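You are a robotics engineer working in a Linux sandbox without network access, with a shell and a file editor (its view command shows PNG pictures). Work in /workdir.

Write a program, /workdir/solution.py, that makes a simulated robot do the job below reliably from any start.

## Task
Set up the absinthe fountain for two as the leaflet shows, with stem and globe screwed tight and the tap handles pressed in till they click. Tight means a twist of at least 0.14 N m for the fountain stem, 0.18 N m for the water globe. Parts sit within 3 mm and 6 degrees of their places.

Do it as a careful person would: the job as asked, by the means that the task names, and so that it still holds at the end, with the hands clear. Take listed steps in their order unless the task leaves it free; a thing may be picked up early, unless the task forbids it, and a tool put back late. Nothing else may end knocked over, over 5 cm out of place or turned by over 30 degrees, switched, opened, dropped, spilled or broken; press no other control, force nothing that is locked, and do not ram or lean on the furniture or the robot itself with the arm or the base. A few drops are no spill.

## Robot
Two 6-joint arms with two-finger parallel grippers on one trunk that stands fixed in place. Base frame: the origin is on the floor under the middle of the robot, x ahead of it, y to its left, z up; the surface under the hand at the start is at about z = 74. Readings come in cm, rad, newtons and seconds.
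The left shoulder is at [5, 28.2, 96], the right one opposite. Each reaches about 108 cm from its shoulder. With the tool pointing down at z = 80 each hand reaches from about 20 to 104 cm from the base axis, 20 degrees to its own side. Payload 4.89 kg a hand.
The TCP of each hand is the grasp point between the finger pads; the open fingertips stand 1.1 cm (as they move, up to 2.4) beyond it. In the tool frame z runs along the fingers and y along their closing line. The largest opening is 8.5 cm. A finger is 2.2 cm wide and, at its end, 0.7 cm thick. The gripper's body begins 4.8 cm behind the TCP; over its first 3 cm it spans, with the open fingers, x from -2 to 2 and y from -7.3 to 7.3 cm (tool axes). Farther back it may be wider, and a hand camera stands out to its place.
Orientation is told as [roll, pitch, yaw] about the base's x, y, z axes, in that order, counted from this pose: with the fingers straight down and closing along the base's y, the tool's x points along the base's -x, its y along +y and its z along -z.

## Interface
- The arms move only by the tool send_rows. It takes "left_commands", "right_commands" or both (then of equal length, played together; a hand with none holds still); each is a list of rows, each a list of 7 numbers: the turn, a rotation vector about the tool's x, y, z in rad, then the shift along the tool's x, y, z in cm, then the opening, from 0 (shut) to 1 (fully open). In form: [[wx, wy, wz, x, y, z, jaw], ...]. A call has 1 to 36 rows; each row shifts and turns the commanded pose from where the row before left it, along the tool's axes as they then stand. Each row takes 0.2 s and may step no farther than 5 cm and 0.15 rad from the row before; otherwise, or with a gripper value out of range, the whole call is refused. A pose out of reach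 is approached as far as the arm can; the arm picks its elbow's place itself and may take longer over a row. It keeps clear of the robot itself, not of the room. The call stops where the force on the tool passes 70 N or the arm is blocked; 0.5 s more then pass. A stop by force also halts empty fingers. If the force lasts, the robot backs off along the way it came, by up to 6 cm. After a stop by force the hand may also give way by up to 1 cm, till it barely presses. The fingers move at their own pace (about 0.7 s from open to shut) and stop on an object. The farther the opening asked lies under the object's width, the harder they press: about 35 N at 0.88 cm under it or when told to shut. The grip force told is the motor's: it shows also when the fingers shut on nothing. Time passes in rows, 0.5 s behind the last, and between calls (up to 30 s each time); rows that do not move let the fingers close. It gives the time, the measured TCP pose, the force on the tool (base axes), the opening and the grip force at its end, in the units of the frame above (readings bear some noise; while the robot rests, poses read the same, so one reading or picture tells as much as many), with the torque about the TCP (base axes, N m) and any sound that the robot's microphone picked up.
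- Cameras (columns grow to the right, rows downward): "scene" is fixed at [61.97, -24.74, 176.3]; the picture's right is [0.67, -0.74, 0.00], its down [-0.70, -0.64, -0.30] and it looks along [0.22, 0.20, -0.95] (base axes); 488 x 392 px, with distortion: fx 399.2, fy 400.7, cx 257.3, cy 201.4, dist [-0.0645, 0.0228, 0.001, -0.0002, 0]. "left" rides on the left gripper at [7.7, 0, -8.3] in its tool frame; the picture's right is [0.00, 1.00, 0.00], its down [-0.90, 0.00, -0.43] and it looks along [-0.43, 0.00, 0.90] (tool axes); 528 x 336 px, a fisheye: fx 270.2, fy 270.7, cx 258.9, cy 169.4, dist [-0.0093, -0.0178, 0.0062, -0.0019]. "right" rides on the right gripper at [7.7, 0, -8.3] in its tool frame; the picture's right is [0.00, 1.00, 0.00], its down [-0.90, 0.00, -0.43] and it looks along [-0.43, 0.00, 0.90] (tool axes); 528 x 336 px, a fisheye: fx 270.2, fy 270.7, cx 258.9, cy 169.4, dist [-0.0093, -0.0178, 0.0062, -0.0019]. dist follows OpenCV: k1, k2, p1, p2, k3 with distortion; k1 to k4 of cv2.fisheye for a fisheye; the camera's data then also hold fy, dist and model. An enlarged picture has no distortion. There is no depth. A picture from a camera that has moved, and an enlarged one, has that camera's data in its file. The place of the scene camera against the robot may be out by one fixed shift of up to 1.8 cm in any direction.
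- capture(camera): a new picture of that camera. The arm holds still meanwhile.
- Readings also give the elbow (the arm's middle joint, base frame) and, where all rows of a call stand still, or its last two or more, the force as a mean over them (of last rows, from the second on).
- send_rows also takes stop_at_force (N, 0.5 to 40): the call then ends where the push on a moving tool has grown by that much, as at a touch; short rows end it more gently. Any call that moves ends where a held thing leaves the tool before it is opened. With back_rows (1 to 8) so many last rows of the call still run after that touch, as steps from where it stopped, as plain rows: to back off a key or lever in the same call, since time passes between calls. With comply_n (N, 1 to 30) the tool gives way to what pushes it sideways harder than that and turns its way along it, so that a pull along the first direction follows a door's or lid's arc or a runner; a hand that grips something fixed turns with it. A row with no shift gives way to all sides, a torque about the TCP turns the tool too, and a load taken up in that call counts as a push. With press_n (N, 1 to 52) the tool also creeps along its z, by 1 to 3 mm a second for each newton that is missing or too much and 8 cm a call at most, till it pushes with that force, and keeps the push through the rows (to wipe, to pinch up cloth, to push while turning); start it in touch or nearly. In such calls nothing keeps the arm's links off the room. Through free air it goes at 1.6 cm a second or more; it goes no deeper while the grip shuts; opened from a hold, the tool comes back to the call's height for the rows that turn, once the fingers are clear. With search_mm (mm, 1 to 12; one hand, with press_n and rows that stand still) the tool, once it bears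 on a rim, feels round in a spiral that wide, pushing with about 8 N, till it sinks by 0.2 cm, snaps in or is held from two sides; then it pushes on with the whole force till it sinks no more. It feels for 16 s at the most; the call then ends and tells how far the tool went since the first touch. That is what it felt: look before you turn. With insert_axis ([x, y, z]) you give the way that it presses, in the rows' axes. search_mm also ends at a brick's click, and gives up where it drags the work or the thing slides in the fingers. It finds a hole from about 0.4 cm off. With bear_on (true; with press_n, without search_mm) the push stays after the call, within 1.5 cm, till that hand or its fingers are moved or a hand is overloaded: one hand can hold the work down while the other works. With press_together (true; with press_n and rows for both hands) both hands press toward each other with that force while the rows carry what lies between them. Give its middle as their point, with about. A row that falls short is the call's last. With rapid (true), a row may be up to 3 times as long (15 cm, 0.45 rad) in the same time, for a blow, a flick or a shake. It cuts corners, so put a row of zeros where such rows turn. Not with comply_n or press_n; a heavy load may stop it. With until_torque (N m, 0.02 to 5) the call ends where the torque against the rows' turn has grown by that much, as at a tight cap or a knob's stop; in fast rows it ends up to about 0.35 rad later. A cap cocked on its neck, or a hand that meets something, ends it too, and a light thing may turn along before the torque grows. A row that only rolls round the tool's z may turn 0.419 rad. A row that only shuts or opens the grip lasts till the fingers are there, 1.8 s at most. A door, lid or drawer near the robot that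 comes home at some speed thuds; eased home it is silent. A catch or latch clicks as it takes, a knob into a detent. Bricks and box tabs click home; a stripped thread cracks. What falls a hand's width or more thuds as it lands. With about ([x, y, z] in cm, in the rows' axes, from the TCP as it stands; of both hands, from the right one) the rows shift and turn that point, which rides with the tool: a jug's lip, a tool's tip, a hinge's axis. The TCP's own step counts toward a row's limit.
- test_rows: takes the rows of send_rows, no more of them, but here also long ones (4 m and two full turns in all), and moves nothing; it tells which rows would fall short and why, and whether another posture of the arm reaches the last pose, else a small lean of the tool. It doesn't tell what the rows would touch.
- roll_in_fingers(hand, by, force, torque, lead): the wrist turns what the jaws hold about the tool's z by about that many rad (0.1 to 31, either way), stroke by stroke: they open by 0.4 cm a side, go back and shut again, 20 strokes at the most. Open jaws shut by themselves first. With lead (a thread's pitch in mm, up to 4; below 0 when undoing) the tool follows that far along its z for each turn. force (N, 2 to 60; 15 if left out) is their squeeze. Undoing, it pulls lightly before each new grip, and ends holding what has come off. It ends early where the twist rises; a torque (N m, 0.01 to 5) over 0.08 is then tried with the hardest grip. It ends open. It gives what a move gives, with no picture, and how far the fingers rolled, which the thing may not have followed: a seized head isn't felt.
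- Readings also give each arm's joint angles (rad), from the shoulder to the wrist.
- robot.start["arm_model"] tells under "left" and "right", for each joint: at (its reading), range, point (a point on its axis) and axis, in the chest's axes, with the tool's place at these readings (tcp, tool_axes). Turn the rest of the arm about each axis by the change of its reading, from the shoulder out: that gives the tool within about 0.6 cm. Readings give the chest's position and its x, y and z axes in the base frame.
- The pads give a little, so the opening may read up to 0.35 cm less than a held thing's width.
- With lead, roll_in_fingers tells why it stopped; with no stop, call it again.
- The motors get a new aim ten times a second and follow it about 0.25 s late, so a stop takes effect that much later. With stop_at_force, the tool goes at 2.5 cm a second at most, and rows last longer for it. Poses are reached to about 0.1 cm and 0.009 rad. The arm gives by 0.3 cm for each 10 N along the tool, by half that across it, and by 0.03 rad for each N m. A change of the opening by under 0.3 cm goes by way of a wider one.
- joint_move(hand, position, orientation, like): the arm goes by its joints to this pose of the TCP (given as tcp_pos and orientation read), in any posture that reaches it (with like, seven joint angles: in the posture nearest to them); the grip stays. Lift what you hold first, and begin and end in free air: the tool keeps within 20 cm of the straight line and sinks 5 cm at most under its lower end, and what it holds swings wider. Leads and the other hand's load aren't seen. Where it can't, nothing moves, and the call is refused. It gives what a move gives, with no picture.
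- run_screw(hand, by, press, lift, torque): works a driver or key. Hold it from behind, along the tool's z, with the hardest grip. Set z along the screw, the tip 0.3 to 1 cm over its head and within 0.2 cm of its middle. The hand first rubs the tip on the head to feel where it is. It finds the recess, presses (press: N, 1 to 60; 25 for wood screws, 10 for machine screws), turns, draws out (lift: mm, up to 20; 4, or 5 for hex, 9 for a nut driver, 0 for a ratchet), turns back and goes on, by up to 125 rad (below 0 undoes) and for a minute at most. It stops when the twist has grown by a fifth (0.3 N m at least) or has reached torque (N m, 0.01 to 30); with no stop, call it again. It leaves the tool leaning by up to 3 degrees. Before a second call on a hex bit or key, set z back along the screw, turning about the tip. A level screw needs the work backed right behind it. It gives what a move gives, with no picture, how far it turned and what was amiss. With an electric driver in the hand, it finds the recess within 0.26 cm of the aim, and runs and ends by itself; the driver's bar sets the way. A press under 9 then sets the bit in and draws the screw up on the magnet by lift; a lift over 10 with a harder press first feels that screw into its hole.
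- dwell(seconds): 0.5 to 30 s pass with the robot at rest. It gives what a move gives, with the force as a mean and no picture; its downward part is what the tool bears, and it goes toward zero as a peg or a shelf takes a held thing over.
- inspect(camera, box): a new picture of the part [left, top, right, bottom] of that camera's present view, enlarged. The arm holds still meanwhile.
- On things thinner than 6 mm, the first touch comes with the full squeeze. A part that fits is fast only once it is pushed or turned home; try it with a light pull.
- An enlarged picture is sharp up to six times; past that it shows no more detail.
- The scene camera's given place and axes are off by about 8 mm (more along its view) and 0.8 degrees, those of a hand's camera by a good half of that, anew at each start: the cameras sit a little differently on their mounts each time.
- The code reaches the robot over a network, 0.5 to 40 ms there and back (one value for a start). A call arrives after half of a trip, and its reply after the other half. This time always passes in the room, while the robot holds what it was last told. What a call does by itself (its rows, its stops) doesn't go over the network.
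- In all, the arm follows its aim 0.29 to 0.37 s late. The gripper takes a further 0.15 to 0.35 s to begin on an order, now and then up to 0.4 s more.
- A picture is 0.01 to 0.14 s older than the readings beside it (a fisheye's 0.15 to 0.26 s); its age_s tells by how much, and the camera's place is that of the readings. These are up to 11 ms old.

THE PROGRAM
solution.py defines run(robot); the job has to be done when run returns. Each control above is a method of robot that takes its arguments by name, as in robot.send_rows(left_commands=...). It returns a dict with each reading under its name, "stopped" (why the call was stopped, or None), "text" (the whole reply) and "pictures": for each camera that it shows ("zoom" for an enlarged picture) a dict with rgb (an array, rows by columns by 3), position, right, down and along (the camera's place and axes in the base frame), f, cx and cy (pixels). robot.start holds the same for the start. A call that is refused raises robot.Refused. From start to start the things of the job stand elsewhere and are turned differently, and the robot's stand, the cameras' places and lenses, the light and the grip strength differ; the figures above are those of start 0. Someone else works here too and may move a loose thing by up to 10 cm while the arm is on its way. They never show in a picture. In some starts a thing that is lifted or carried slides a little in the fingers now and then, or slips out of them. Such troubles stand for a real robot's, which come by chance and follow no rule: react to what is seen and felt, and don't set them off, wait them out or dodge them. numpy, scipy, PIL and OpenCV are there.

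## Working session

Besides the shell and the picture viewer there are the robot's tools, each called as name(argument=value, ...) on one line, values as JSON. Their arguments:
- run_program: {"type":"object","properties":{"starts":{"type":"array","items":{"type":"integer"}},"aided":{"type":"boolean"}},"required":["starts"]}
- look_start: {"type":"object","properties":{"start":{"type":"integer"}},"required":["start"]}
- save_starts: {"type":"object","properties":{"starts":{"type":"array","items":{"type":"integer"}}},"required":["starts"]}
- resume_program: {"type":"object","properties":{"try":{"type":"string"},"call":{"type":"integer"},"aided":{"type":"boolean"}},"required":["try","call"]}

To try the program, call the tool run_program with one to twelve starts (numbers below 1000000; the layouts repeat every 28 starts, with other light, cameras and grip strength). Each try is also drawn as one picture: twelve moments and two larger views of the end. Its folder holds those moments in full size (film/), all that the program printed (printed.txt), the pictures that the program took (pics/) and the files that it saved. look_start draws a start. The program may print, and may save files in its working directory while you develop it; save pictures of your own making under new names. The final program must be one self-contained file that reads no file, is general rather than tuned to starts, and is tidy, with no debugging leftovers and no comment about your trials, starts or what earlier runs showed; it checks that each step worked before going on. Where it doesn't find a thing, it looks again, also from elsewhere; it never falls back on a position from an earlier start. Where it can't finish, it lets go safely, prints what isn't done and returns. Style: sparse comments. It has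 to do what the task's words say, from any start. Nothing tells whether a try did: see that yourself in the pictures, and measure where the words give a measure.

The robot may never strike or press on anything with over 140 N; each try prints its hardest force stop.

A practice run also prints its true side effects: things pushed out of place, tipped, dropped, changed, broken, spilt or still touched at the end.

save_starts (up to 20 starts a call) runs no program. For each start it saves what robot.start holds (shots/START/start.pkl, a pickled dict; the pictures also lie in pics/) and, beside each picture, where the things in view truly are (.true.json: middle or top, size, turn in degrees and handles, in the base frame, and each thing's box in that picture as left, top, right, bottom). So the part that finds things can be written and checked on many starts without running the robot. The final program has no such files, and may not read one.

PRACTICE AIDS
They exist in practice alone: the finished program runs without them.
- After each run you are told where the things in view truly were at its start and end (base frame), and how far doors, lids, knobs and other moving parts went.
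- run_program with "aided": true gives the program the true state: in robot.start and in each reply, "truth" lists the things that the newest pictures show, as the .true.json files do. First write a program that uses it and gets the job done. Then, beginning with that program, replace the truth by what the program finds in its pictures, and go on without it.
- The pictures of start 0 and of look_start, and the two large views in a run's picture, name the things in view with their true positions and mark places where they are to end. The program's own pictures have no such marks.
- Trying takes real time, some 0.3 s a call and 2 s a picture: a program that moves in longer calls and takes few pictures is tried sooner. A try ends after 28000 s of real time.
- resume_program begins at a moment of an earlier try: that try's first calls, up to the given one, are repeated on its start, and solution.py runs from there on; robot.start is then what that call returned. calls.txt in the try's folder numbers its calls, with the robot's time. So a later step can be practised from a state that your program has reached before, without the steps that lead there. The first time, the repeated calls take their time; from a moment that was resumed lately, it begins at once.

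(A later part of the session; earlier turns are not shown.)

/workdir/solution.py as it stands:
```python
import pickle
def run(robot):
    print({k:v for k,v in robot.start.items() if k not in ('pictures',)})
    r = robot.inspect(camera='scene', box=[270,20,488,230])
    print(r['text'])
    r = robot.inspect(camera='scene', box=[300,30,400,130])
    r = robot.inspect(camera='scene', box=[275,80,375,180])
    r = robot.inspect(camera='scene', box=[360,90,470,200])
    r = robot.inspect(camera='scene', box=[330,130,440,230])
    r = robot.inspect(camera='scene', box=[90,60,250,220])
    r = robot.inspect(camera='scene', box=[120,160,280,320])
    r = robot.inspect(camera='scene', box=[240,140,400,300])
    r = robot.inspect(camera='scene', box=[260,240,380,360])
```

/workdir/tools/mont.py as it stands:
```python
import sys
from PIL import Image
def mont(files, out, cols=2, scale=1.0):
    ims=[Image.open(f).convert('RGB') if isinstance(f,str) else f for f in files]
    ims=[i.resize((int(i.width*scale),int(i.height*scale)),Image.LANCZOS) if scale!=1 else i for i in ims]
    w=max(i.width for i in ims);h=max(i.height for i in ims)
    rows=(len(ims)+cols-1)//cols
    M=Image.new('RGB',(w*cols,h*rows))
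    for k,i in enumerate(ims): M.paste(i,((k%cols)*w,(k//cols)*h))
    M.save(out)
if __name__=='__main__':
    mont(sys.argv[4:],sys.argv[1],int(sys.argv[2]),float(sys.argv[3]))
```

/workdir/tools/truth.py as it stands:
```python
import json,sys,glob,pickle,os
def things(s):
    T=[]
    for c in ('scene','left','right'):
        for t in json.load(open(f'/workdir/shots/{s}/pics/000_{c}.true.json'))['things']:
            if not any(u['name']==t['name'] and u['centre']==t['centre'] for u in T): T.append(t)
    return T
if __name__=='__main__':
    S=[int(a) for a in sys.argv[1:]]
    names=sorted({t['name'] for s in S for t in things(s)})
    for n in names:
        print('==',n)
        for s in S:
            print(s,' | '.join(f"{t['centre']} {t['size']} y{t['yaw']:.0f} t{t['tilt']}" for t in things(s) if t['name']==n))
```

View /workdir/view/a.png

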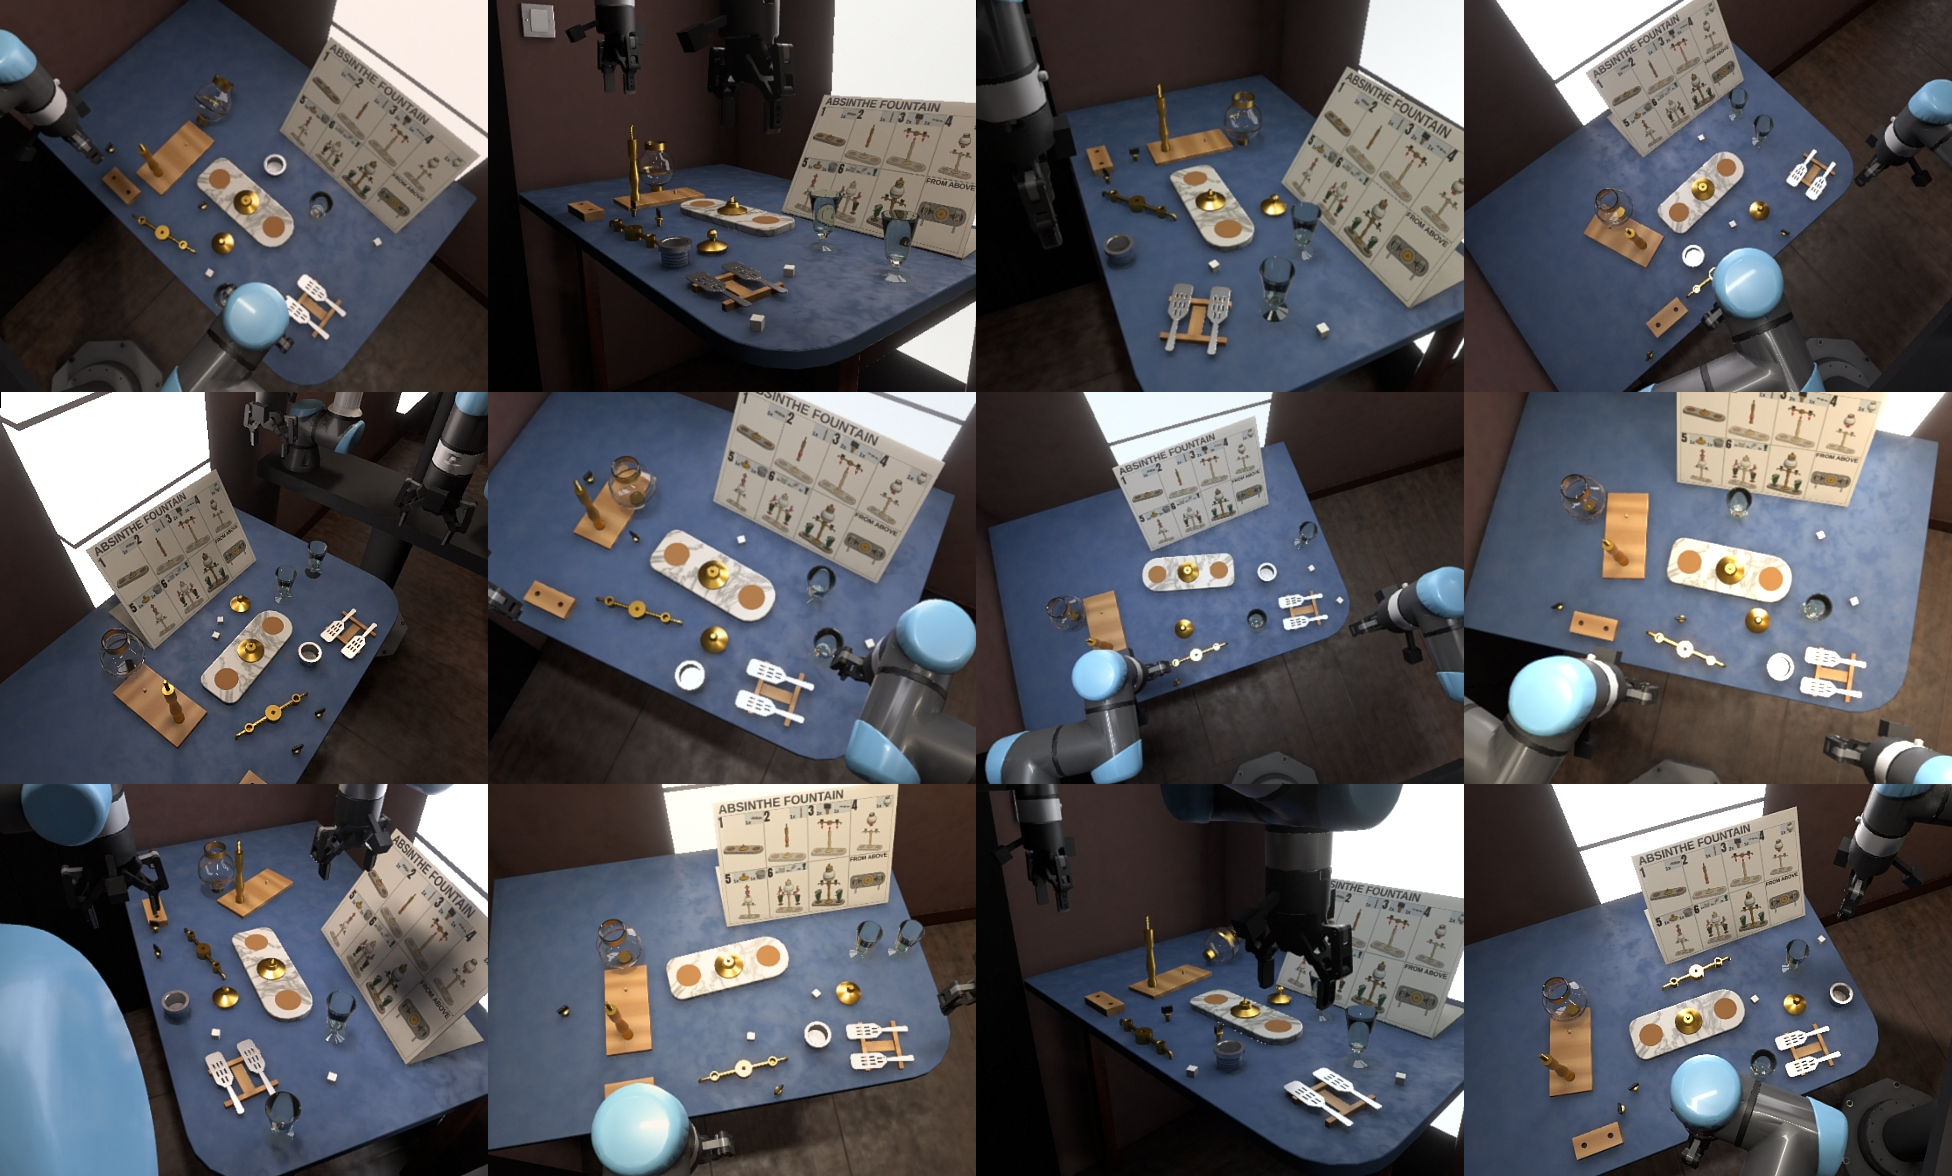

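View /workdir/view/b.png

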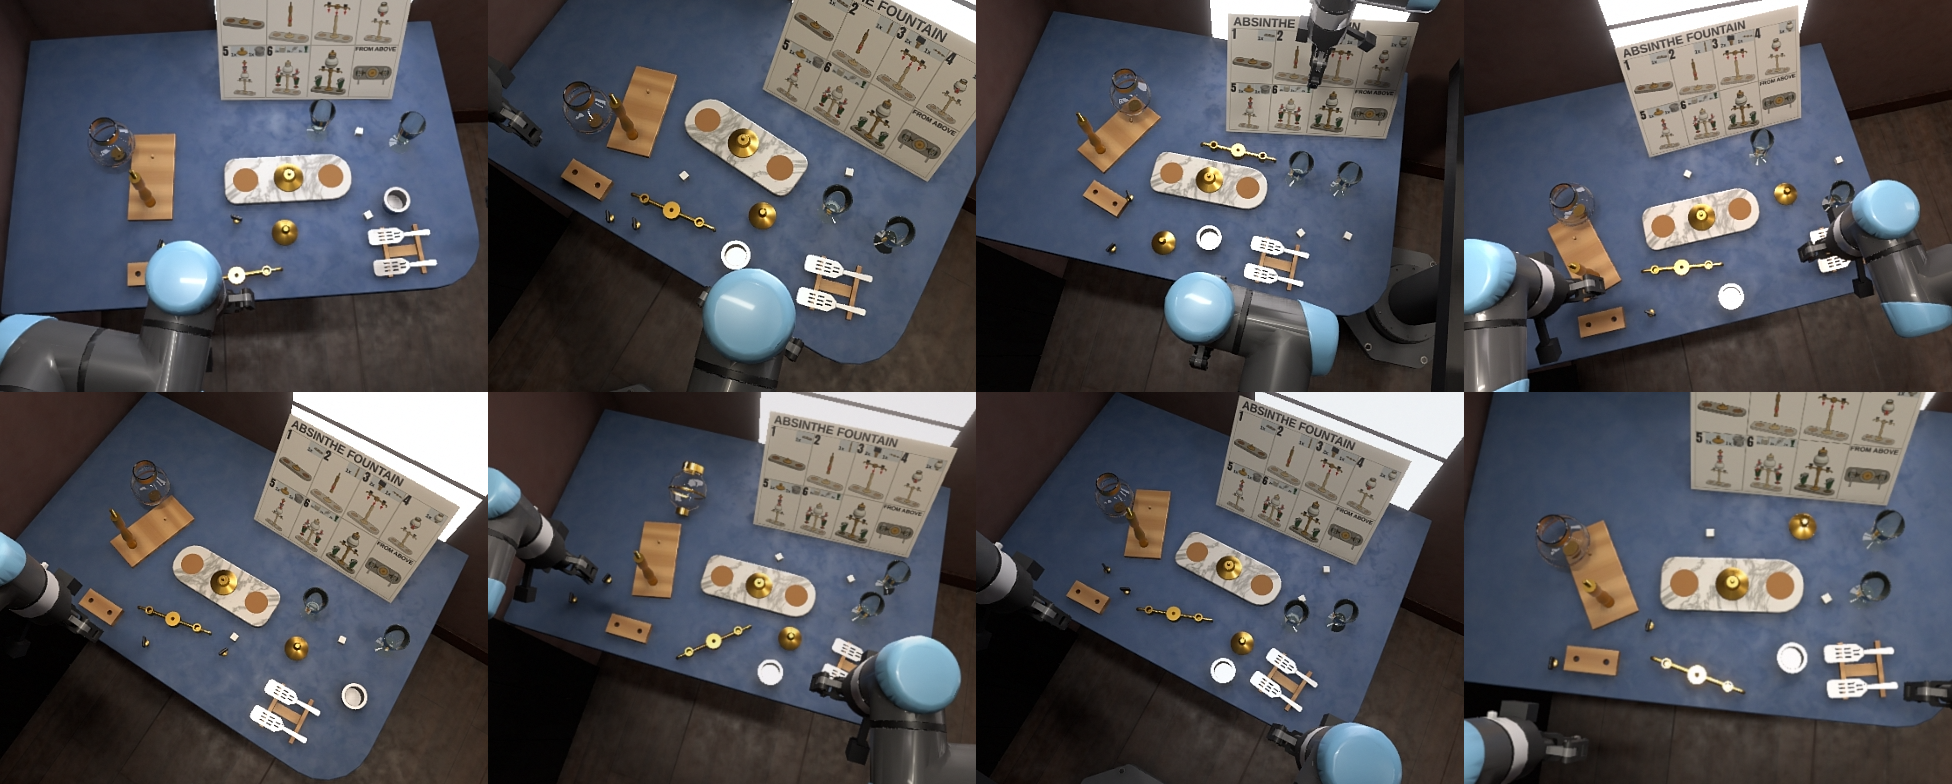

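```bash
cd /workdir
python3 - <<'EOF'
import pickle,numpy as np
for s in range(20):
    d=pickle.load(open(f'/workdir/shots/{s}/start.pkl','rb'))
    out=[s]
    for h in ('left','right'):
        p=d['pictures'][h]
        out+=[d[h+'_tcp_pos'],d[h+'_orientation'],np.round(np.array(p['position'])-d[h+'_tcp_pos'],2).tolist(),p['rgb'].shape[:2],p['f']]
    p=d['pictures']['scene']
    out+=[p['position'],p['rgb'].shape[:2],p['f'],d['chest position']]
    if s<8 or s in (8,11,14): print(*out)
print(d.keys(), d['pictures']['left'].keys())
print(d['arm_model'])
EOF
```

```text
0 [63.93, 24.2, 103.35] [0.0, 0.0, 0.0] [-7.68, -0.05, 8.4] (336, 528) 270.2 [63.35, -24.43, 99.97] [0.0, 0.0, 0.0] [-7.78, -0.09, 8.35] (336, 528) 270.2 [ 61.97 -24.74 176.3 ] (392, 488) 399.2 [0.0, -0.01, 96.0]
1 [67.37, 21.79, 102.9] [0.0, 0.0, 0.0] [-7.66, 0.03, 8.37] (336, 528) 270.2 [64.88, -21.77, 99.74] [0.0, 0.0, 0.0] [-7.48, 0.08, 8.12] (336, 528) 270.2 [ 24.4  -72.57 106.32] (392, 488) 489.4 [0.02, 0.01, 96.02]
2 [56.25, 32.43, 100.93] [0.0, 0.0, 0.0] [-7.71, 0.02, 8.41] (336, 528) 270.2 [56.75, -17.18, 102.47] [0.0, 0.0, 0.0] [-7.61, 0.15, 8.37] (336, 528) 270.2 [ 60.43 -66.92 138.79] (392, 488) 453.4 [-0.01, -0.0, 96.02]
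3 [54.97, 10.94, 107.75] [0.0, 0.0, 0.0] [-7.73, 0.02, 8.37] (336, 528) 270.2 [55.79, -32.63, 98.05] [0.0, 0.0, 0.0] [-7.75, 0.09, 8.32] (336, 528) 270.2 [ 55.08  16.02 176.31] (392, 488) 365.5 [-0.01, -0.0, 96.01]
4 [54.11, 14.66, 108.03] [0.0, 0.0, 0.0] [-7.74, 0.0, 8.39] (336, 528) 270.2 [48.23, -28.51, 108.97] [0.0, 0.0, 0.0] [-7.77, 0.08, 8.36] (336, 528) 270.2 [122.59  21.02 156.66] (392, 488) 370.4 [-0.0, -0.01, 95.99]
5 [55.3, 28.38, 104.84] [0.0, 0.0, 0.0] [-7.68, -0.03, 8.36] (336, 528) 270.2 [69.25, -29.96, 98.34] [0.0, 0.0, 0.0] [-7.7, -0.07, 8.32] (336, 528) 270.2 [ 49.03 -17.28 174.31] (392, 488) 492.0 [-0.02, -0.02, 96.01]
6 [66.15, 21.28, 102.46] [0.0, 0.0, 0.0] [-7.69, 0.05, 8.4] (336, 528) 270.2 [60.64, -31.3, 108.2] [0.0, 0.0, 0.0] [-7.69, 0.15, 8.36] (336, 528) 270.2 [ 59.89   2.91 187.03] (392, 488) 367.9 [0.01, -0.0, 96.0]
7 [54.94, 11.07, 105.45] [0.0, 0.0, 0.0] [-7.65, 0.02, 8.41] (336, 528) 270.2 [53.44, -28.98, 107.7] [0.0, 0.0, 0.0] [-7.57, 0.01, 8.33] (336, 528) 270.2 [ 60.32  -6.03 178.6 ] (392, 488) 449.6 [-0.0, 0.02, 95.99]
8 [63.93, 18.46, 105.59] [0.0, 0.0, 0.0] [-7.72, 0.05, 8.39] (336, 528) 270.2 [66.65, -22.43, 102.97] [0.0, 0.0, 0.0] [-7.67, 0.12, 8.35] (336, 528) 270.2 [  8.41  17.07 149.35] (392, 488) 436.9 [0.0, -0.01, 95.99]
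11 [62.08, 32.81, 100.55] [0.0, 0.0, 0.0] [-7.73, -0.03, 8.36] (336, 528) 270.2 [54.07, -14.79, 108.51] [0.0, 0.0, 0.0] [-7.82, -0.02, 8.36] (336, 528) 270.2 [ 57.79  41.38 172.5 ] (392, 488) 415.5 [-0.01, 0.01, 96.0]
14 [65.45, 26.78, 99.53] [0.0, 0.0, 0.0] [-7.67, -0.01, 8.36] (336, 528) 270.2 [55.59, -28.88, 98.88] [0.0, 0.0, 0.0] [-7.67, -0.07, 8.36] (336, 528) 270.2 [ 60.46  30.33 176.87] (392, 488) 431.9 [0.02, 0.0, 96.0]
dict_keys(['stopped', 'text', 'time', 'left_tcp_pos', 'left_orientation', 'left_ft_force', 'left_ft_torque', 'left_gripper_width', 'left_gripper_force', 'left_joint angles', 'left_elbow', 'right_tcp_pos', 'right_orientation', 'right_ft_force', 'right_ft_torque', 'right_gripper_width', 'right_gripper_force', 'right_joint angles', 'right_elbow', 'chest position', 'chest axes', 'pictures', 'arm_model']) dict_keys(['position', 'right', 'down', 'along', 'f', 'cx', 'cy', 'fy', 'dist', 'model', 'age_s', 'rgb'])
{'left': {'at': [0.10507, -0.02618, 0.0, 1.89037, 1.86419, 1.5708, 0.10507], 'range': [[-2.96706, 2.96706], [-1.65806, 1.95477], [0.0, 0.0], [0.03491, 2.86234], [-1.15192, 4.76475], [-2.96706, 2.96706], [-3.05433, 3.05433]], 'point': [[6.0, 42.0, 0.0], [4.55, 28.28, 0.0], [4.55, 28.28, 0.0], [4.82, 41.42, 42.49], [42.14, 37.48, 31.15], [40.81, 24.85, 31.15], [50.75, 23.8, 21.15]], 'axis': [[0.0, 0.0, -1.0], [0.1049, 0.9945, 0.0], [0.0, 0.0, 0.0], [0.1049, 0.9945, 0.0], [-0.1049, -0.9945, 0.0], [0.9945, -0.1049, 0.0], [0.0, 0.0, 1.0]], 'slides': [False, False, False, False, False, False, False], 'tcp': [50.75, 23.8, 6.94], 'tool_axes': [[-1.0, 0.0, 0.0], [0.0, 1.0, 0.0], [0.0, 0.0, -1.0]]}, 'right': {'at': [-0.06754, 0.1953, 0.0, 1.6729, 1.86837, 1.57097, -0.06754], 'range': [[-2.96706, 2.96706], [-1.65806, 1.95477], [0.0, 0.0], [0.03491, 2.86234],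 [-1.15192, 4.76475], [-2.96706, 2.96706], [-3.05433, 3.05433]], 'point': [[6.0, -42.0, 0.0], [6.93, -28.23, 0.0], [6.93, -28.23, 0.0], [14.28, -41.86, 41.69], [51.67, -44.39, 30.2], [52.53, -31.72, 30.2], [62.51, -32.39, 20.21]], 'axis': [[0.0, 0.0, 1.0], [0.0674, 0.9977, 0.0], [0.0, 0.0, 0.0], [0.0674, 0.9977, 0.0], [-0.0674, -0.9977, 0.0], [-0.9977, 0.0674, -0.0001], [0.0001, -0.0001, -1.0]], 'slides': [False, False, False, False, False, False, False], 'tcp': [62.51, -32.39, 6.0], 'tool_axes': [[-1.0, 0.0, -0.0001], [0.0, 1.0, -0.0001], [0.0001, -0.0001, -1.0]]}}
```

```bash
cd /workdir; mkdir -p src; cat > src/a_geom.py <<'EOF'
"""Sets up the absinthe fountain for two. Lengths are in cm, poses are 4x4 matrices in the base frame."""
import itertools
import math

import cv2
import numpy as np
from scipy import ndimage, optimize
from scipy.spatial.transform import Rotation

HANDS = ("left", "right")
UP = np.array([0.0, 0.0, 1.0])
TOOL_DOWN = np.diag([-1.0, 1.0, -1.0])
rad = math.radians


class Trouble(Exception):
    """A step did not work out."""


# ---------------------------------------------------------------- poses

def vec(*a):
    return np.array(a, float)


def norm(v):
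    return float(np.linalg.norm(v))


def unit(v):
    return np.asarray(v, float) / np.linalg.norm(v, axis=-1, keepdims=True)


def wrap(a, period=2 * math.pi):
    return (a + period / 2) % period - period / 2


def rot(w):
    return cv2.Rodrigues(np.asarray(w, float))[0]


def rot_z(a):
    c, s = math.cos(a), math.sin(a)
    return np.array([[c, -s, 0], [s, c, 0], [0, 0, 1.0]])


def rotvec(R):
    return Rotation.from_matrix(R).as_rotvec()


def pose(p=(0, 0, 0), R=None):
    T = np.eye(4)
    T[:3, 3] = p
    if R is not None:
        T[:3, :3] = R
    return T


def inv(T):
    return pose(-T[:3, :3].T @ T[:3, 3], T[:3, :3].T)


def apply(T, P):
    return np.asarray(P, float) @ T[:3, :3].T + T[:3, 3]


def shifted(T, d):
    return pose(T[:3, 3] + d, T[:3, :3])


def turned(T, w, centre):
    """T turned by the rotation vector w about a point."""
    R = rot(w)
    return pose(centre + R @ (T[:3, 3] - centre), R @ T[:3, :3])


def yaw_of(T):
    return math.atan2(T[1, 0], T[0, 0])


def tilt_of(T):
    return math.acos(np.clip(T[2, 2], -1, 1))


def heading(a):
    return vec(math.cos(a), math.sin(a), 0)


def tool_axes(azimuth, pitch, roll=0.0):
    """Fingers lean from straight down toward the azimuth by pitch; at roll 0 the camera trails below."""
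    return rot_z(azimuth) @ rot([0, -pitch, 0]) @ TOOL_DOWN @ rot_z(roll)


def between(A, B, step, turn):
    """Poses on the straight way from A (left out) to B."""
    d = B[:3, 3] - A[:3, 3]
    w = rotvec(A[:3, :3].T @ B[:3, :3])
    n = max(1, math.ceil(norm(d) / step), math.ceil(norm(w) / turn))
    return [pose(A[:3, 3] + d * k / n, A[:3, :3] @ rot(w * k / n)) for k in range(1, n + 1)]


def tool_pose(reply, hand):
    R = Rotation.from_euler("xyz", reply[hand + "_orientation"]).as_matrix()
    return pose(reply[hand + "_tcp_pos"], R @ TOOL_DOWN)
EOF
cat > /tmp/explore.py <<'EOF'

def go(robot, st, hand, B, jaw=1.0, **kw):
    A = tool_pose(st['r'], hand)
    P=[A]+between(A,B,4.5,0.14)
    rows=[]
    for a,b in zip(P,P[1:]):
        D=inv(a)@b
        rows.append([*map(float,rotvec(D[:3,:3])),*map(float,D[:3,3]),jaw])
    for i in range(0,len(rows),36):
        st['r']=r=robot.send_rows(**{hand+'_commands':rows[i:i+36]},**kw)
    E=inv(B)@tool_pose(r,hand)
    print(hand,'err',np.round(E[:3,3],3),np.round(rotvec(E[:3,:3]),4),r['stopped'],list(r['pictures']),r['time'],r[hand+'_joint angles'])
    return r

def lookpose(target, dist, az, pitch, roll=0):
    R=tool_axes(az,pitch,roll)
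    along=R@vec(-0.43,0,0.903)
    c=np.array(target)-dist*along
    return pose(c-R@vec(7.7,0,-8.3),R)

def run(robot):
    import time
    st={'r':robot.start}
    print([m for m in dir(robot) if not m.startswith('_')])
    r=go(robot,st,'right',pose((63,-24,112),tool_axes(0,0)))
    print(r['text'])
    r=go(robot,st,'right',pose((85,-12,104),tool_axes(0,rad(25))))
    robot.capture(camera='right')
    r=go(robot,st,'left',pose((50,30,104),tool_axes(0,rad(25))))
    robot.capture(camera='left')
EOF
cat src/a_geom.py /tmp/explore.py > solution.py
```

```text
(no output)
```

run_program(starts=[0])

```text
start 0: the program ran to its end; ended at 6 s after 5 calls; force stops 0; side effects: none; picture: runs/003_start0/film.png
truly, at the start (base frame, cm): fountain base middle [83.0, -2.0, 76.6], turned -90.0 degrees; tap crossbar middle [62.5, 8.3, 75.1], turned 103.0 degrees; ice basket middle [95.4, -0.9, 75.9], turned -173.0 degrees; fountain lid middle [71.1, -4.8, 76.0], turned -88.0 degrees; absinthe glass middle [93.4, -17.3, 79.3], turned 88.0 degrees; slotted spoon middle [71.4, -32.5, 75.3], turned -87.0 degrees; sugar cube middle [98.2, -33.9, 74.8], turned 70.0 degrees; absinthe glass middle [62.3, -15.8, 79.3], turned -172.0 degrees; slotted spoon middle [78.2, -32.2, 75.3], turned -87.0 degrees; sugar cube middle [63.5, -7.7, 74.8], turned -81.0 degrees; fountain stem middle [73.1, 21.3, 84.3], turned 2.0 degrees; tap handle middle [74.6, 5.7, 75.9], turned -15.0 degrees; tap handle middle [68.8, 36.3, 75.9], turned 16.0 degrees; water globe middle [97.1, 23.8, 79.3], turned 93.0 degrees; drying block middle [63.8, 26.0, 75.0], turned -90.0 degrees; spoon rest middle [74.8, -32.6, 74.6], turned -87.0 degrees
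truly, at the end (base frame, cm): fountain base middle [83.0, -2.0, 76.6], turned -90.0 degrees; tap crossbar middle [62.5, 8.3, 75.1], turned 103.0 degrees; ice basket middle [95.4, -0.9, 75.9], turned -173.0 degrees; fountain lid middle [71.1, -4.8, 76.0], turned -88.0 degrees; absinthe glass middle [93.4, -17.3, 79.3], turned 88.0 degrees; slotted spoon middle [71.4, -32.5, 75.3], turned -87.0 degrees; sugar cube middle [98.2, -33.9, 74.8], turned 70.0 degrees; absinthe glass middle [62.3, -15.8, 79.3], turned -172.0 degrees; slotted spoon middle [78.2, -32.2, 75.3], turned -87.0 degrees; sugar cube middle [63.5, -7.7, 74.8], turned -81.0 degrees; fountain stem middle [73.1, 21.3, 84.3], turned 2.0 degrees; tap handle middle [74.6, 5.7, 75.9], turned -15.0 degrees; tap handle middle [68.8, 36.3, 75.9], turned 16.0 degrees; water globe middle [97.1, 23.8, 79.3], turned 93.0 degrees; drying block middle [63.8, 26.0, 75.0], turned -90.0 degrees; leaflet middle [113.8, -15.6, 87.3], turned -92.0 degrees
['Refused', 'start']
right err [-0.04  0.08  0.17] [ 0.    -0.001  0.   ] None [] 1.3 [0.08, 0.216, 0.0, 1.393, 1.611, 1.571, 0.08]
time: 1.3
left_tcp_pos: [63.93, 24.19, 103.35]
left_orientation: [0.0, 0.0, 0.0]
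left_ft_force: [-0.4, 0.3, -0.1]
left_ft_torque: [0.01, 0.0, 0.0]
left_gripper_width: 8.51
left_gripper_force: 0.1
left_joint angles: [0.075, 0.264, 0.0, 1.552, 1.815, 1.571, 0.075]
left_elbow: [17.01, 40.48, 137.12]
right_tcp_pos: [63.04, -23.92, 111.83]
right_orientation: [0.0, -0.001, 0.0]
right_ft_force: [0.6, 0.2, 0.5]
right_ft_torque: [-0.01, -0.01, -0.01]
right_gripper_width: 8.51
right_gripper_force: 0.1
right_joint angles: [0.08, 0.216, 0.0, 1.393, 1.611, 1.571, 0.08]
right_elbow: [15.21, -40.47, 137.9]
right joints allow a turn about the tool's z of: [2.967, -3.142]
chest position: [0.0, -0.01, 96.0]
chest axes: [[1.0, 0.0, 0.0], [0.0, 1.0, 0.0], [0.0, 0.0, 1.0]]
right err [-0.008 -0.08  -0.349] [-0.0027  0.0053  0.0027] None [] 3.1 [0.23, 0.661, 0.0, 1.098, 2.182, 1.665, 0.213]
left err [-0.124 -0.14   0.113] [-0.002   0.0003  0.0063] None [] 5.5 [-0.037, -0.279, 0.0, 2.248, 2.405, 1.557, -0.038]
```

```bash
cd /workdir; ls runs/003_start0/pics; cat runs/003_start0/calls.txt; python3 tools/mont.py view/a.png 2 1.5 runs/003_start0/pics/00[1-9]*.png
```

```text
000_left.json
000_left.png
000_right.json
000_right.png
000_scene.json
000_scene.png
003_right.json
003_right.png
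006_left.json
006_left.png
1 1.3 s send_rows
2 3.1 s send_rows
3 3.2 s capture
4 5.5 s send_rows
5 5.6 s capture
```

View /workdir/view/a.png

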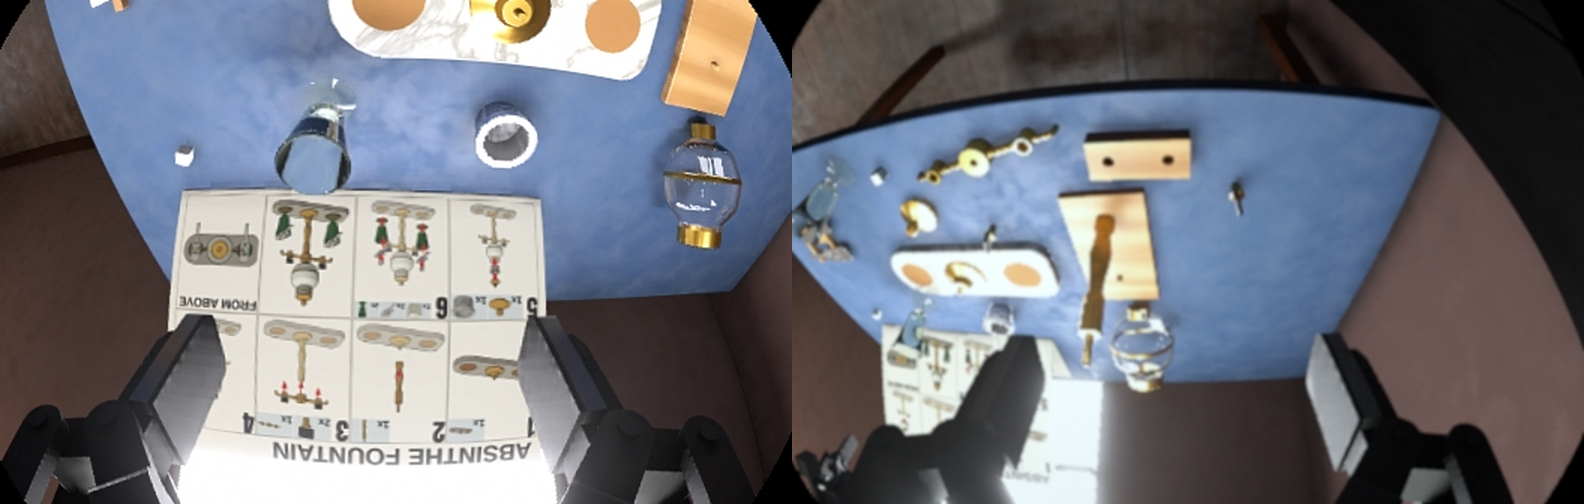

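```bash
cd /workdir; cat > src/b_kin.py <<'EOF'


# ---------------------------------------------------------------- the arm's kinematics

UPPER_ARM, FOREARM, WRIST, TOOL = 42.5, 39.22, 10.0, 24.21
SHOULDER_SIDE, WRIST_SIDE = 13.8, 13.4
JOINT_RANGE = np.array([[-2.9, 2.9], [-1.6, 1.9], [0.16, 2.8], [-1.1, 4.7], [0.3, 2.85], [-3.02, 3.02]])


def side_of(hand):
    return 1 if hand == "left" else -1


def arm_foot(hand):
    return vec(6, 42 * side_of(hand), 96)


def arm_solution(hand, T):
    """Joint angles (n, 6) and the points shoulder, elbow, wrist 1, wrist 3 (n, 4, 3); angles are nan out of reach."""
    T = np.asarray(T).reshape(-1, 4, 4)
    s, foot = side_of(hand), arm_foot(hand)
    x, z = T[:, :3, 0], T[:, :3, 2]
    w3 = T[:, :3, 3] - TOOL * z
    d = w3 - foot
    with np.errstate(invalid="ignore", divide="ignore"):
        bearing = np.arctan2(d[:, 1], d[:, 0]) + s * np.arcsin(WRIST_SIDE / np.hypot(d[:, 0], d[:, 1]))
        u = np.stack([np.cos(bearing), np.sin(bearing), 0 * bearing], 1)
        n = np.cross(UP, u)
        a5 = unit(np.cross(z, n))
        w1 = w3 - WRIST * a5 + s * WRIST_SIDE * n
        r, h = ((w1 - foot) * u).sum(1), w1[:, 2] - foot[2]
        q3 = np.arccos((r * r + h * h - UPPER_ARM ** 2 - FOREARM ** 2) / (2 * UPPER_ARM * FOREARM))
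        q2 = np.arctan2(r, h) - np.arctan2(FOREARM * np.sin(q3), UPPER_ARM + FOREARM * np.cos(q3))
        q4 = wrap(q2 + q3 - np.arctan2(-a5[:, 2], (a5 * u).sum(1)) - 1.8) + 1.8
        q5 = math.pi / 2 + s * np.arcsin(np.clip((z * n).sum(1), -1, 1))
        q6 = s * np.arctan2((np.cross(a5, x) * z).sum(1), -(a5 * x).sum(1))
    q = np.stack([-s * bearing, q2, q3, q4, q5, q6], 1)
    elbow = foot + UPPER_ARM * (np.sin(q2)[:, None] * u + np.cos(q2)[:, None] * UP)
    return q, np.stack([foot - s * SHOULDER_SIDE * n, elbow, w1, w3], 1), n


def joint_room(q):
    """How far each row of joint angles is from its nearest limit; negative if out of range."""
    return np.nan_to_num(np.minimum(q - JOINT_RANGE[:, 0], JOINT_RANGE[:, 1] - q), nan=-1).min(-1)
EOF
cat > src/c_cam.py <<'EOF'


# ---------------------------------------------------------------- cameras

class View:
    """A picture with its lens and the camera's pose (x right, y down, z along)."""

    def __init__(self, picture, camera, tool=None):
        self.rgb = np.ascontiguousarray(picture["rgb"])
        self.camera, self.tool = camera, tool
        self.f = vec(picture["f"], picture.get("fy") or picture["f"])
        self.c = vec(picture["cx"], picture["cy"])
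        self.model = picture.get("model")
        self.dist = picture.get("dist")
        axes = np.column_stack([picture["right"], picture["down"], picture["along"]])
        self.told = pose(picture["position"], Rotation.from_matrix(axes).as_matrix())
        self.T = self.told
        self.size = vec(self.rgb.shape[1], self.rgb.shape[0])

    def lens(self, Q):
        if self.model == "fisheye":
            r = np.maximum(np.hypot(Q[..., 0], Q[..., 1]), 1e-9)
            t = np.arctan2(r, Q[..., 2])
            t2 = np.minimum(t * t, 1.7)
            k = self.dist
            xy = Q[..., :2] * (t * (1 + t2 * (k[0] + t2 * (k[1] + t2 * (k[2] + t2 * k[3])))) / r)[..., None]
        else:
            xy = Q[..., :2] / np.maximum(Q[..., 2:], 1e-3)
            if self.model == "radial":
                k1, k2, p1, p2, k3 = self.dist
                x, y = xy[..., 0], xy[..., 1]
                r2 = np.minimum(x * x + y * y, 1.0)
                g = 1 + r2 * (k1 + r2 * (k2 + r2 * k3))
                xy = np.stack([x * g + 2 * p1 * x * y + p2 * (r2 + 2 * x * x),
                               y * g + 2 * p2 * x * y + p1 * (r2 + 2 * y * y)], -1)
        return xy * self.f + self.c

    def project(self, P, T=None):
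        T = self.T if T is None else T
        return self.lens((np.asarray(P, float) - T[:3, 3]) @ T[:3, :3])

    def rays(self, uv):
        uv = np.asarray(uv, float)
        guess = (uv - self.c) / self.f
        for _ in range(8):
            if self.model == "fisheye":
                t = np.maximum(np.linalg.norm(guess, axis=-1, keepdims=True), 1e-9)
                Q = np.concatenate([guess / t * np.sin(t), np.cos(t)], -1)
            else:
                Q = np.concatenate([guess, np.ones_like(guess[..., :1])], -1)
            guess = guess + (uv - self.lens(Q)) / self.f
        return unit(Q) @ self.T[:3, :3].T

    def on_plane(self, uv, z):
        d = self.rays(uv)
        return self.T[:3, 3] + d * ((z - self.T[2, 3]) / np.minimum(d[..., 2:], -1e-6))

    def inside(self, uv, margin=0):
        return ((uv >= margin) & (uv <= self.size - 1 - margin)).all(-1)
EOF
python3 - <<'EOF'
exec(open('/workdir/src/a_geom.py').read()+open('/workdir/src/b_kin.py').read())
print(arm_solution('right',pose((85,-12,104),tool_axes(0,rad(25))))[0], [0.23, 0.661, 0.0, 1.098, 2.182, 1.665, 0.213])
print(arm_solution('left',pose((50,30,104),tool_axes(0,rad(25))))[0], [-0.037, -0.279, 0.0, 2.248, 2.405, 1.557, -0.038])
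print(arm_solution('left',pose([63.93, 24.2, 103.35],tool_axes(0,0))), [0.075, 0.264, 0.0, 1.552, 1.815, 1.571, 0.075])
EOF
```

```text
[[0.231793   0.66552216 1.10083844 2.1924006  1.6680346  0.21074439]] [0.23, 0.661, 0.0, 1.098, 2.182, 1.665, 0.213]
[[-0.04178114 -0.2874584   2.25174649  2.40028609  1.55314307 -0.03787051]] [-0.037, -0.279, 0.0, 2.248, 2.405, 1.557, -0.038]
(array([[0.07515707, 0.2629208 , 1.55199327, 1.81491407, 1.57079633,
        0.07515707]]), array([[[  4.96380861,  28.23895689,  96.        ],
        [ 17.01465642,  41.1706085 , 137.03948652],
        [ 54.96438649,  38.31303562, 127.56      ],
        [ 63.93      ,  24.2       , 127.56      ]]]), array([[ 0.07508633,  0.99717704, -0.        ]])) [0.075, 0.264, 0.0, 1.552, 1.815, 1.571, 0.075]
```

```bash
cd /workdir; cat > tools/ex_head.py <<'EOF'
import pickle, time
LOG=[]
def go(robot, st, hand, B, jaw=1.0, still=3, quiet=False, **kw):
    A = tool_pose(st['r'], hand)
    P=[A]+between(A,B,4.5,0.14)
    q=arm_solution(hand,np.array(P))[0]
    if joint_room(q).min()<0: print('OUT OF RANGE',np.round(q[-1],2)); return None
    rows=[]
    for a,b in zip(P,P[1:]):
        D=inv(a)@b
        rows.append([*map(float,rotvec(D[:3,:3])),*map(float,D[:3,3]),jaw])
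    rows+=[[0,0,0,0,0,0,jaw]]*still
    for i in range(0,len(rows),36):
        st['r']=r=robot.send_rows(**{hand+'_commands':rows[i:i+36]},**kw)
    E=inv(B)@tool_pose(r,hand)
    if not quiet: print(hand,'err',np.round(E[:3,3],3),np.round(rotvec(E[:3,:3]),4),r['stopped'],r['time'])
    return r

def lookpose(target, dist, az, pitch, roll=0, off=0.1):
    R=tool_axes(rad(az),rad(pitch),rad(roll))
    along=R@rot([0,-0.445-off,0])@UP
    c=np.array(target)-dist*along
    return pose(c-R@vec(7.7,0,-8.3),R)

def snap(robot,st,hand,tag):
    r=robot.capture(camera=hand)
    st['r']=r if hand+'_tcp_pos' in r else st['r']
    st['lens']=v=View(r['pictures'][hand],hand)
    LOG.append(dict(tag=tag,cam=hand,pic=r['pictures'][hand],tool=tool_pose(st['r'],hand)))
    return v
def zoom(robot,st,hand,P,radius,tag):
    v=st['lens']
    uv=v.project(P); d=norm(np.array(P)-v.T[:3,3]); h=v.f[0]*radius/d
    box=[int(max(0,uv[0]-h)),int(max(0,uv[1]-h)),int(min(v.size[0],uv[0]+h)),int(min(v.size[1],uv[1]+h))]
    try:
        r=robot.inspect(camera=hand,box=box)
    except robot.Refused as e:
        print('refused',box,e); return
    p=r['pictures']['zoom']
    print(len(LOG),tag,box,p['rgb'].shape,{k:p[k] for k in p if k in('f','cx','cy','along')},r['text'])
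    LOG.append(dict(tag=tag,cam=hand,pic=p,tool=tool_pose(st['r'],hand)))
def dump():
    pickle.dump(LOG,open('log.pkl','wb'))
EOF
cat > /tmp/explore.py <<'EOF'
def run(robot):
    st={'r':robot.start}
    go(robot,st,'left',pose((50,45,112),tool_axes(0,0)))
    h='right'
    go(robot,st,h,pose((63,-24,112),tool_axes(0,0)))
    go(robot,st,h,pose((88,-15,104),tool_axes(0,rad(35))))
    v=snap(robot,st,h,'leaf')
    for P in [(107.5,-31,81),(107.5,-20.5,81),(107.5,-10.5,81),(113,-21,91)]:
        zoom(robot,st,h,P,6.5,'leaf')
    B=(83,-2,76)
    for d,az,p,roll in [(30,0,0,0),(32,80,0,0),(32,-70,0,0),(32,30,35,0),(30,160,0,0),(32,20,30,120)]:
        if go(robot,st,h,lookpose(B,d+6,az,p,roll)):
            snap(robot,st,h,'base'); zoom(robot,st,h,B,15,'basez')
    go(robot,st,h,pose((45,-15,105),tool_axes(0,0)))
    go(robot,st,h,pose((45,-2,86),tool_axes(0,rad(45))))
    snap(robot,st,h,'side')
    zoom(robot,st,h,(83,-2,77),5,'hub')
    zoom(robot,st,h,(71.1,-4.8,76),4,'lid')
    zoom(robot,st,h,(62.3,-15.8,79.3),7,'glass')
    zoom(robot,st,h,(95.4,-0.9,75.9),4,'basket')
    go(robot,st,h,pose((47,6,84),tool_axes(rad(13),rad(45))))
    snap(robot,st,h,'side')
    zoom(robot,st,h,(62.5,8.3,75.1),11,'bar')
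    zoom(robot,st,h,(61.2,14,75.1),5,'barend')
    zoom(robot,st,h,(74.6,5.7,75.9),3,'handle')
    zoom(robot,st,h,(73.1,21.3,84.3),11,'stem')
    zoom(robot,st,h,(73.1,21.3,91),4,'stemtop')
    zoom(robot,st,h,(73.1,21.3,78),4,'stembot')
    go(robot,st,h,pose((45,0,105),tool_axes(0,0)))
    go(robot,st,h,pose((62,8,95),tool_axes(0,0)))
    snap(robot,st,h,'top')
    zoom(robot,st,h,(62.5,8.3,75.1),11,'bar')
    zoom(robot,st,h,(61.2,14,75.1),4,'barend')
    zoom(robot,st,h,(62.5,8.3,75.1),3,'barmid')
    go(robot,st,h,pose((75,-32,98),tool_axes(0,0)))
    snap(robot,st,h,'top')
    zoom(robot,st,h,(74.8,-32.6,75.3),9,'spoons')
    dump()
EOF
cat src/a_geom.py src/b_kin.py src/c_cam.py tools/ex_head.py /tmp/explore.py > solution.py
```

```text
(no output)
```

run_program(starts=[0])

```text
start 0: the program ran to its end; ended at 37 s after 44 calls; force stops 0; side effects: none; picture: runs/004_start0/film.png
truly, at the start (base frame, cm): fountain base middle [83.0, -2.0, 76.6], turned -90.0 degrees; tap crossbar middle [62.5, 8.3, 75.1], turned 103.0 degrees; ice basket middle [95.4, -0.9, 75.9], turned -173.0 degrees; fountain lid middle [71.1, -4.8, 76.0], turned -88.0 degrees; absinthe glass middle [93.4, -17.3, 79.3], turned 88.0 degrees; slotted spoon middle [71.4, -32.5, 75.3], turned -87.0 degrees; sugar cube middle [98.2, -33.9, 74.8], turned 70.0 degrees; absinthe glass middle [62.3, -15.8, 79.3], turned -172.0 degrees; slotted spoon middle [78.2, -32.2, 75.3], turned -87.0 degrees; sugar cube middle [63.5, -7.7, 74.8], turned -81.0 degrees; fountain stem middle [73.1, 21.3, 84.3], turned 2.0 degrees; tap handle middle [74.6, 5.7, 75.9], turned -15.0 degrees; tap handle middle [68.8, 36.3, 75.9], turned 16.0 degrees; water globe middle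 [97.1, 23.8, 79.3], turned 93.0 degrees; drying block middle [63.8, 26.0, 75.0], turned -90.0 degrees; spoon rest middle [74.8, -32.6, 74.6], turned -87.0 degrees
truly, at the end (base frame, cm): fountain base middle [83.0, -2.0, 76.6], turned -90.0 degrees; tap crossbar middle [62.5, 8.3, 75.1], turned 103.0 degrees; ice basket middle [95.4, -0.9, 75.9], turned -173.0 degrees; fountain lid middle [71.1, -4.8, 76.0], turned -88.0 degrees; absinthe glass middle [93.4, -17.3, 79.3], turned 88.0 degrees; slotted spoon middle [71.4, -32.5, 75.3], turned -87.0 degrees; sugar cube middle [98.2, -33.9, 74.8], turned 70.0 degrees; absinthe glass middle [61.4, -22.5, 79.3], turned -174.0 degrees; slotted spoon middle [78.2, -32.2, 75.3], turned -87.0 degrees; sugar cube middle [63.5, -7.7, 74.8], turned -81.0 degrees; fountain stem middle [73.1, 21.3, 84.3], turned 2.0 degrees; tap handle middle [74.6, 5.7, 75.9], turned -15.0 degrees; tap handle middle [68.8, 36.3, 75.9], turned 16.0 degrees; water globe middle [97.1, 23.8, 79.3], turned 93.0 degrees; spoon rest middle [74.8, -32.6, 74.6], turned -87.0 degrees; drying block middle [63.8, 26.0, 75.0], turned -90.0 degrees
, 214] (528, 528, 3) {'along': array([ 0.9422,  0.0023, -0.3349]), 'f': 1969.7, 'cx': 415.9, 'cy': 136.4} 7.29 times; it has an f, cx and cy of its own
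16 glass [82, 134, 198, 249] (528, 528, 3) {'along': array([ 0.9422,  0.0023, -0.335 ]), 'f': 914.4, 'cx': 737.9, 'cy': 169.3} 3.38 times; it has an f, cx and cy of its own
17 basket [245, 198, 279, 232] (528, 528, 3) {'along': array([ 0.9422,  0.0024, -0.335 ]), 'f': 1969.7, 'cx': 241.0, 'cy': -73.3} 7.29 times; it has an f, cx and cy of its own
right err [-0.135 -0.058  0.093] [0.     0.0004 0.002 ] None 28.5
19 bar [144, 66, 352, 275] (528, 528, 3) {'along': array([ 0.9187,  0.2095, -0.3346]), 'f': 603.4, 'cx': 294.4, 'cy': 260.7} 2.23 times; it has an f, cx and cy of its own
20 barend [256, 123, 350, 217] (528, 528, 3) {'along': array([ 0.9188,  0.2095, -0.3346]), 'f': 1442.9, 'cx': 15.4, 'cy': 260.6} 5.34 times; it has an f, cx and cy of its own
21 handle [195, 180, 236, 221] (528, 528, 3) {'along': array([ 0.9188,  0.2095, -0.3346]), 'f': 1969.7, 'cx': 588.4, 'cy': 31.3} 7.29 times; it has an f, cx and cy of its own
22 stem [248, 186, 393, 330] (528, 528, 3) {'along': array([ 0.9188,  0.2095, -0.3346]), 'f': 753.3, 'cx': 41.1, 'cy': -46.5} 2.79 times; it has an f, cx and cy of its own
23 stemtop [295, 276, 347, 328] (528, 528, 3) {'along': array([ 0.9188,  0.2095, -0.3346]), 'f': 1880.0, 'cx': -236.0, 'cy': -788.0} 6.96 times; it has an f, cx and cy of its own
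24 stembot [293, 191, 345, 243] (528, 528, 3) {'along': array([ 0.9188,  0.2095, -0.3346]), 'f': 1969.7, 'cx': -195.9, 'cy': -100.5} 7.29 times; it has an f, cx and cy of its own
right err [ 0.1  -0.08  0.27] [-0.004 -0.     0.005] None 31.3
right err [ 0.06 -0.11 -0.12] [ 0.005 -0.002 -0.004] None 33.6
26 bar [163, 25, 364, 226] (528, 528, 3) {'along': array([ 0.4321, -0.0031, -0.9019]), 'f': 601.0, 'cx': 250.2, 'cy': 386.8} 2.22 times; it has an f, cx and cy of its own
27 barend [280, 79, 352, 151] (528, 528, 3) {'along': array([ 0.4321, -0.0031, -0.9019]), 'f': 1780.2, 'cx': -139.4, 'cy': 648.2} 6.59 times; it has an f, cx and cy of its own
28 barmid [236, 98, 291, 153] (528, 528, 3) {'along': array([ 0.4321, -0.0031, -0.9019]), 'f': 1969.7, 'cx': 228.9, 'cy': 590.8} 7.29 times; it has an f, cx and cy of its own
right err [0.18 0.19 0.37] [-0.005 -0.002  0.003] None 37.0
30 spoons [174, 38, 328, 192] (528, 528, 3) {'along': array([ 0.4321,  0.0032, -0.9018]), 'f': 820.7, 'cx': 292.9, 'cy': 454.5} 3.04 times; it has an f, cx and cy of its own
```

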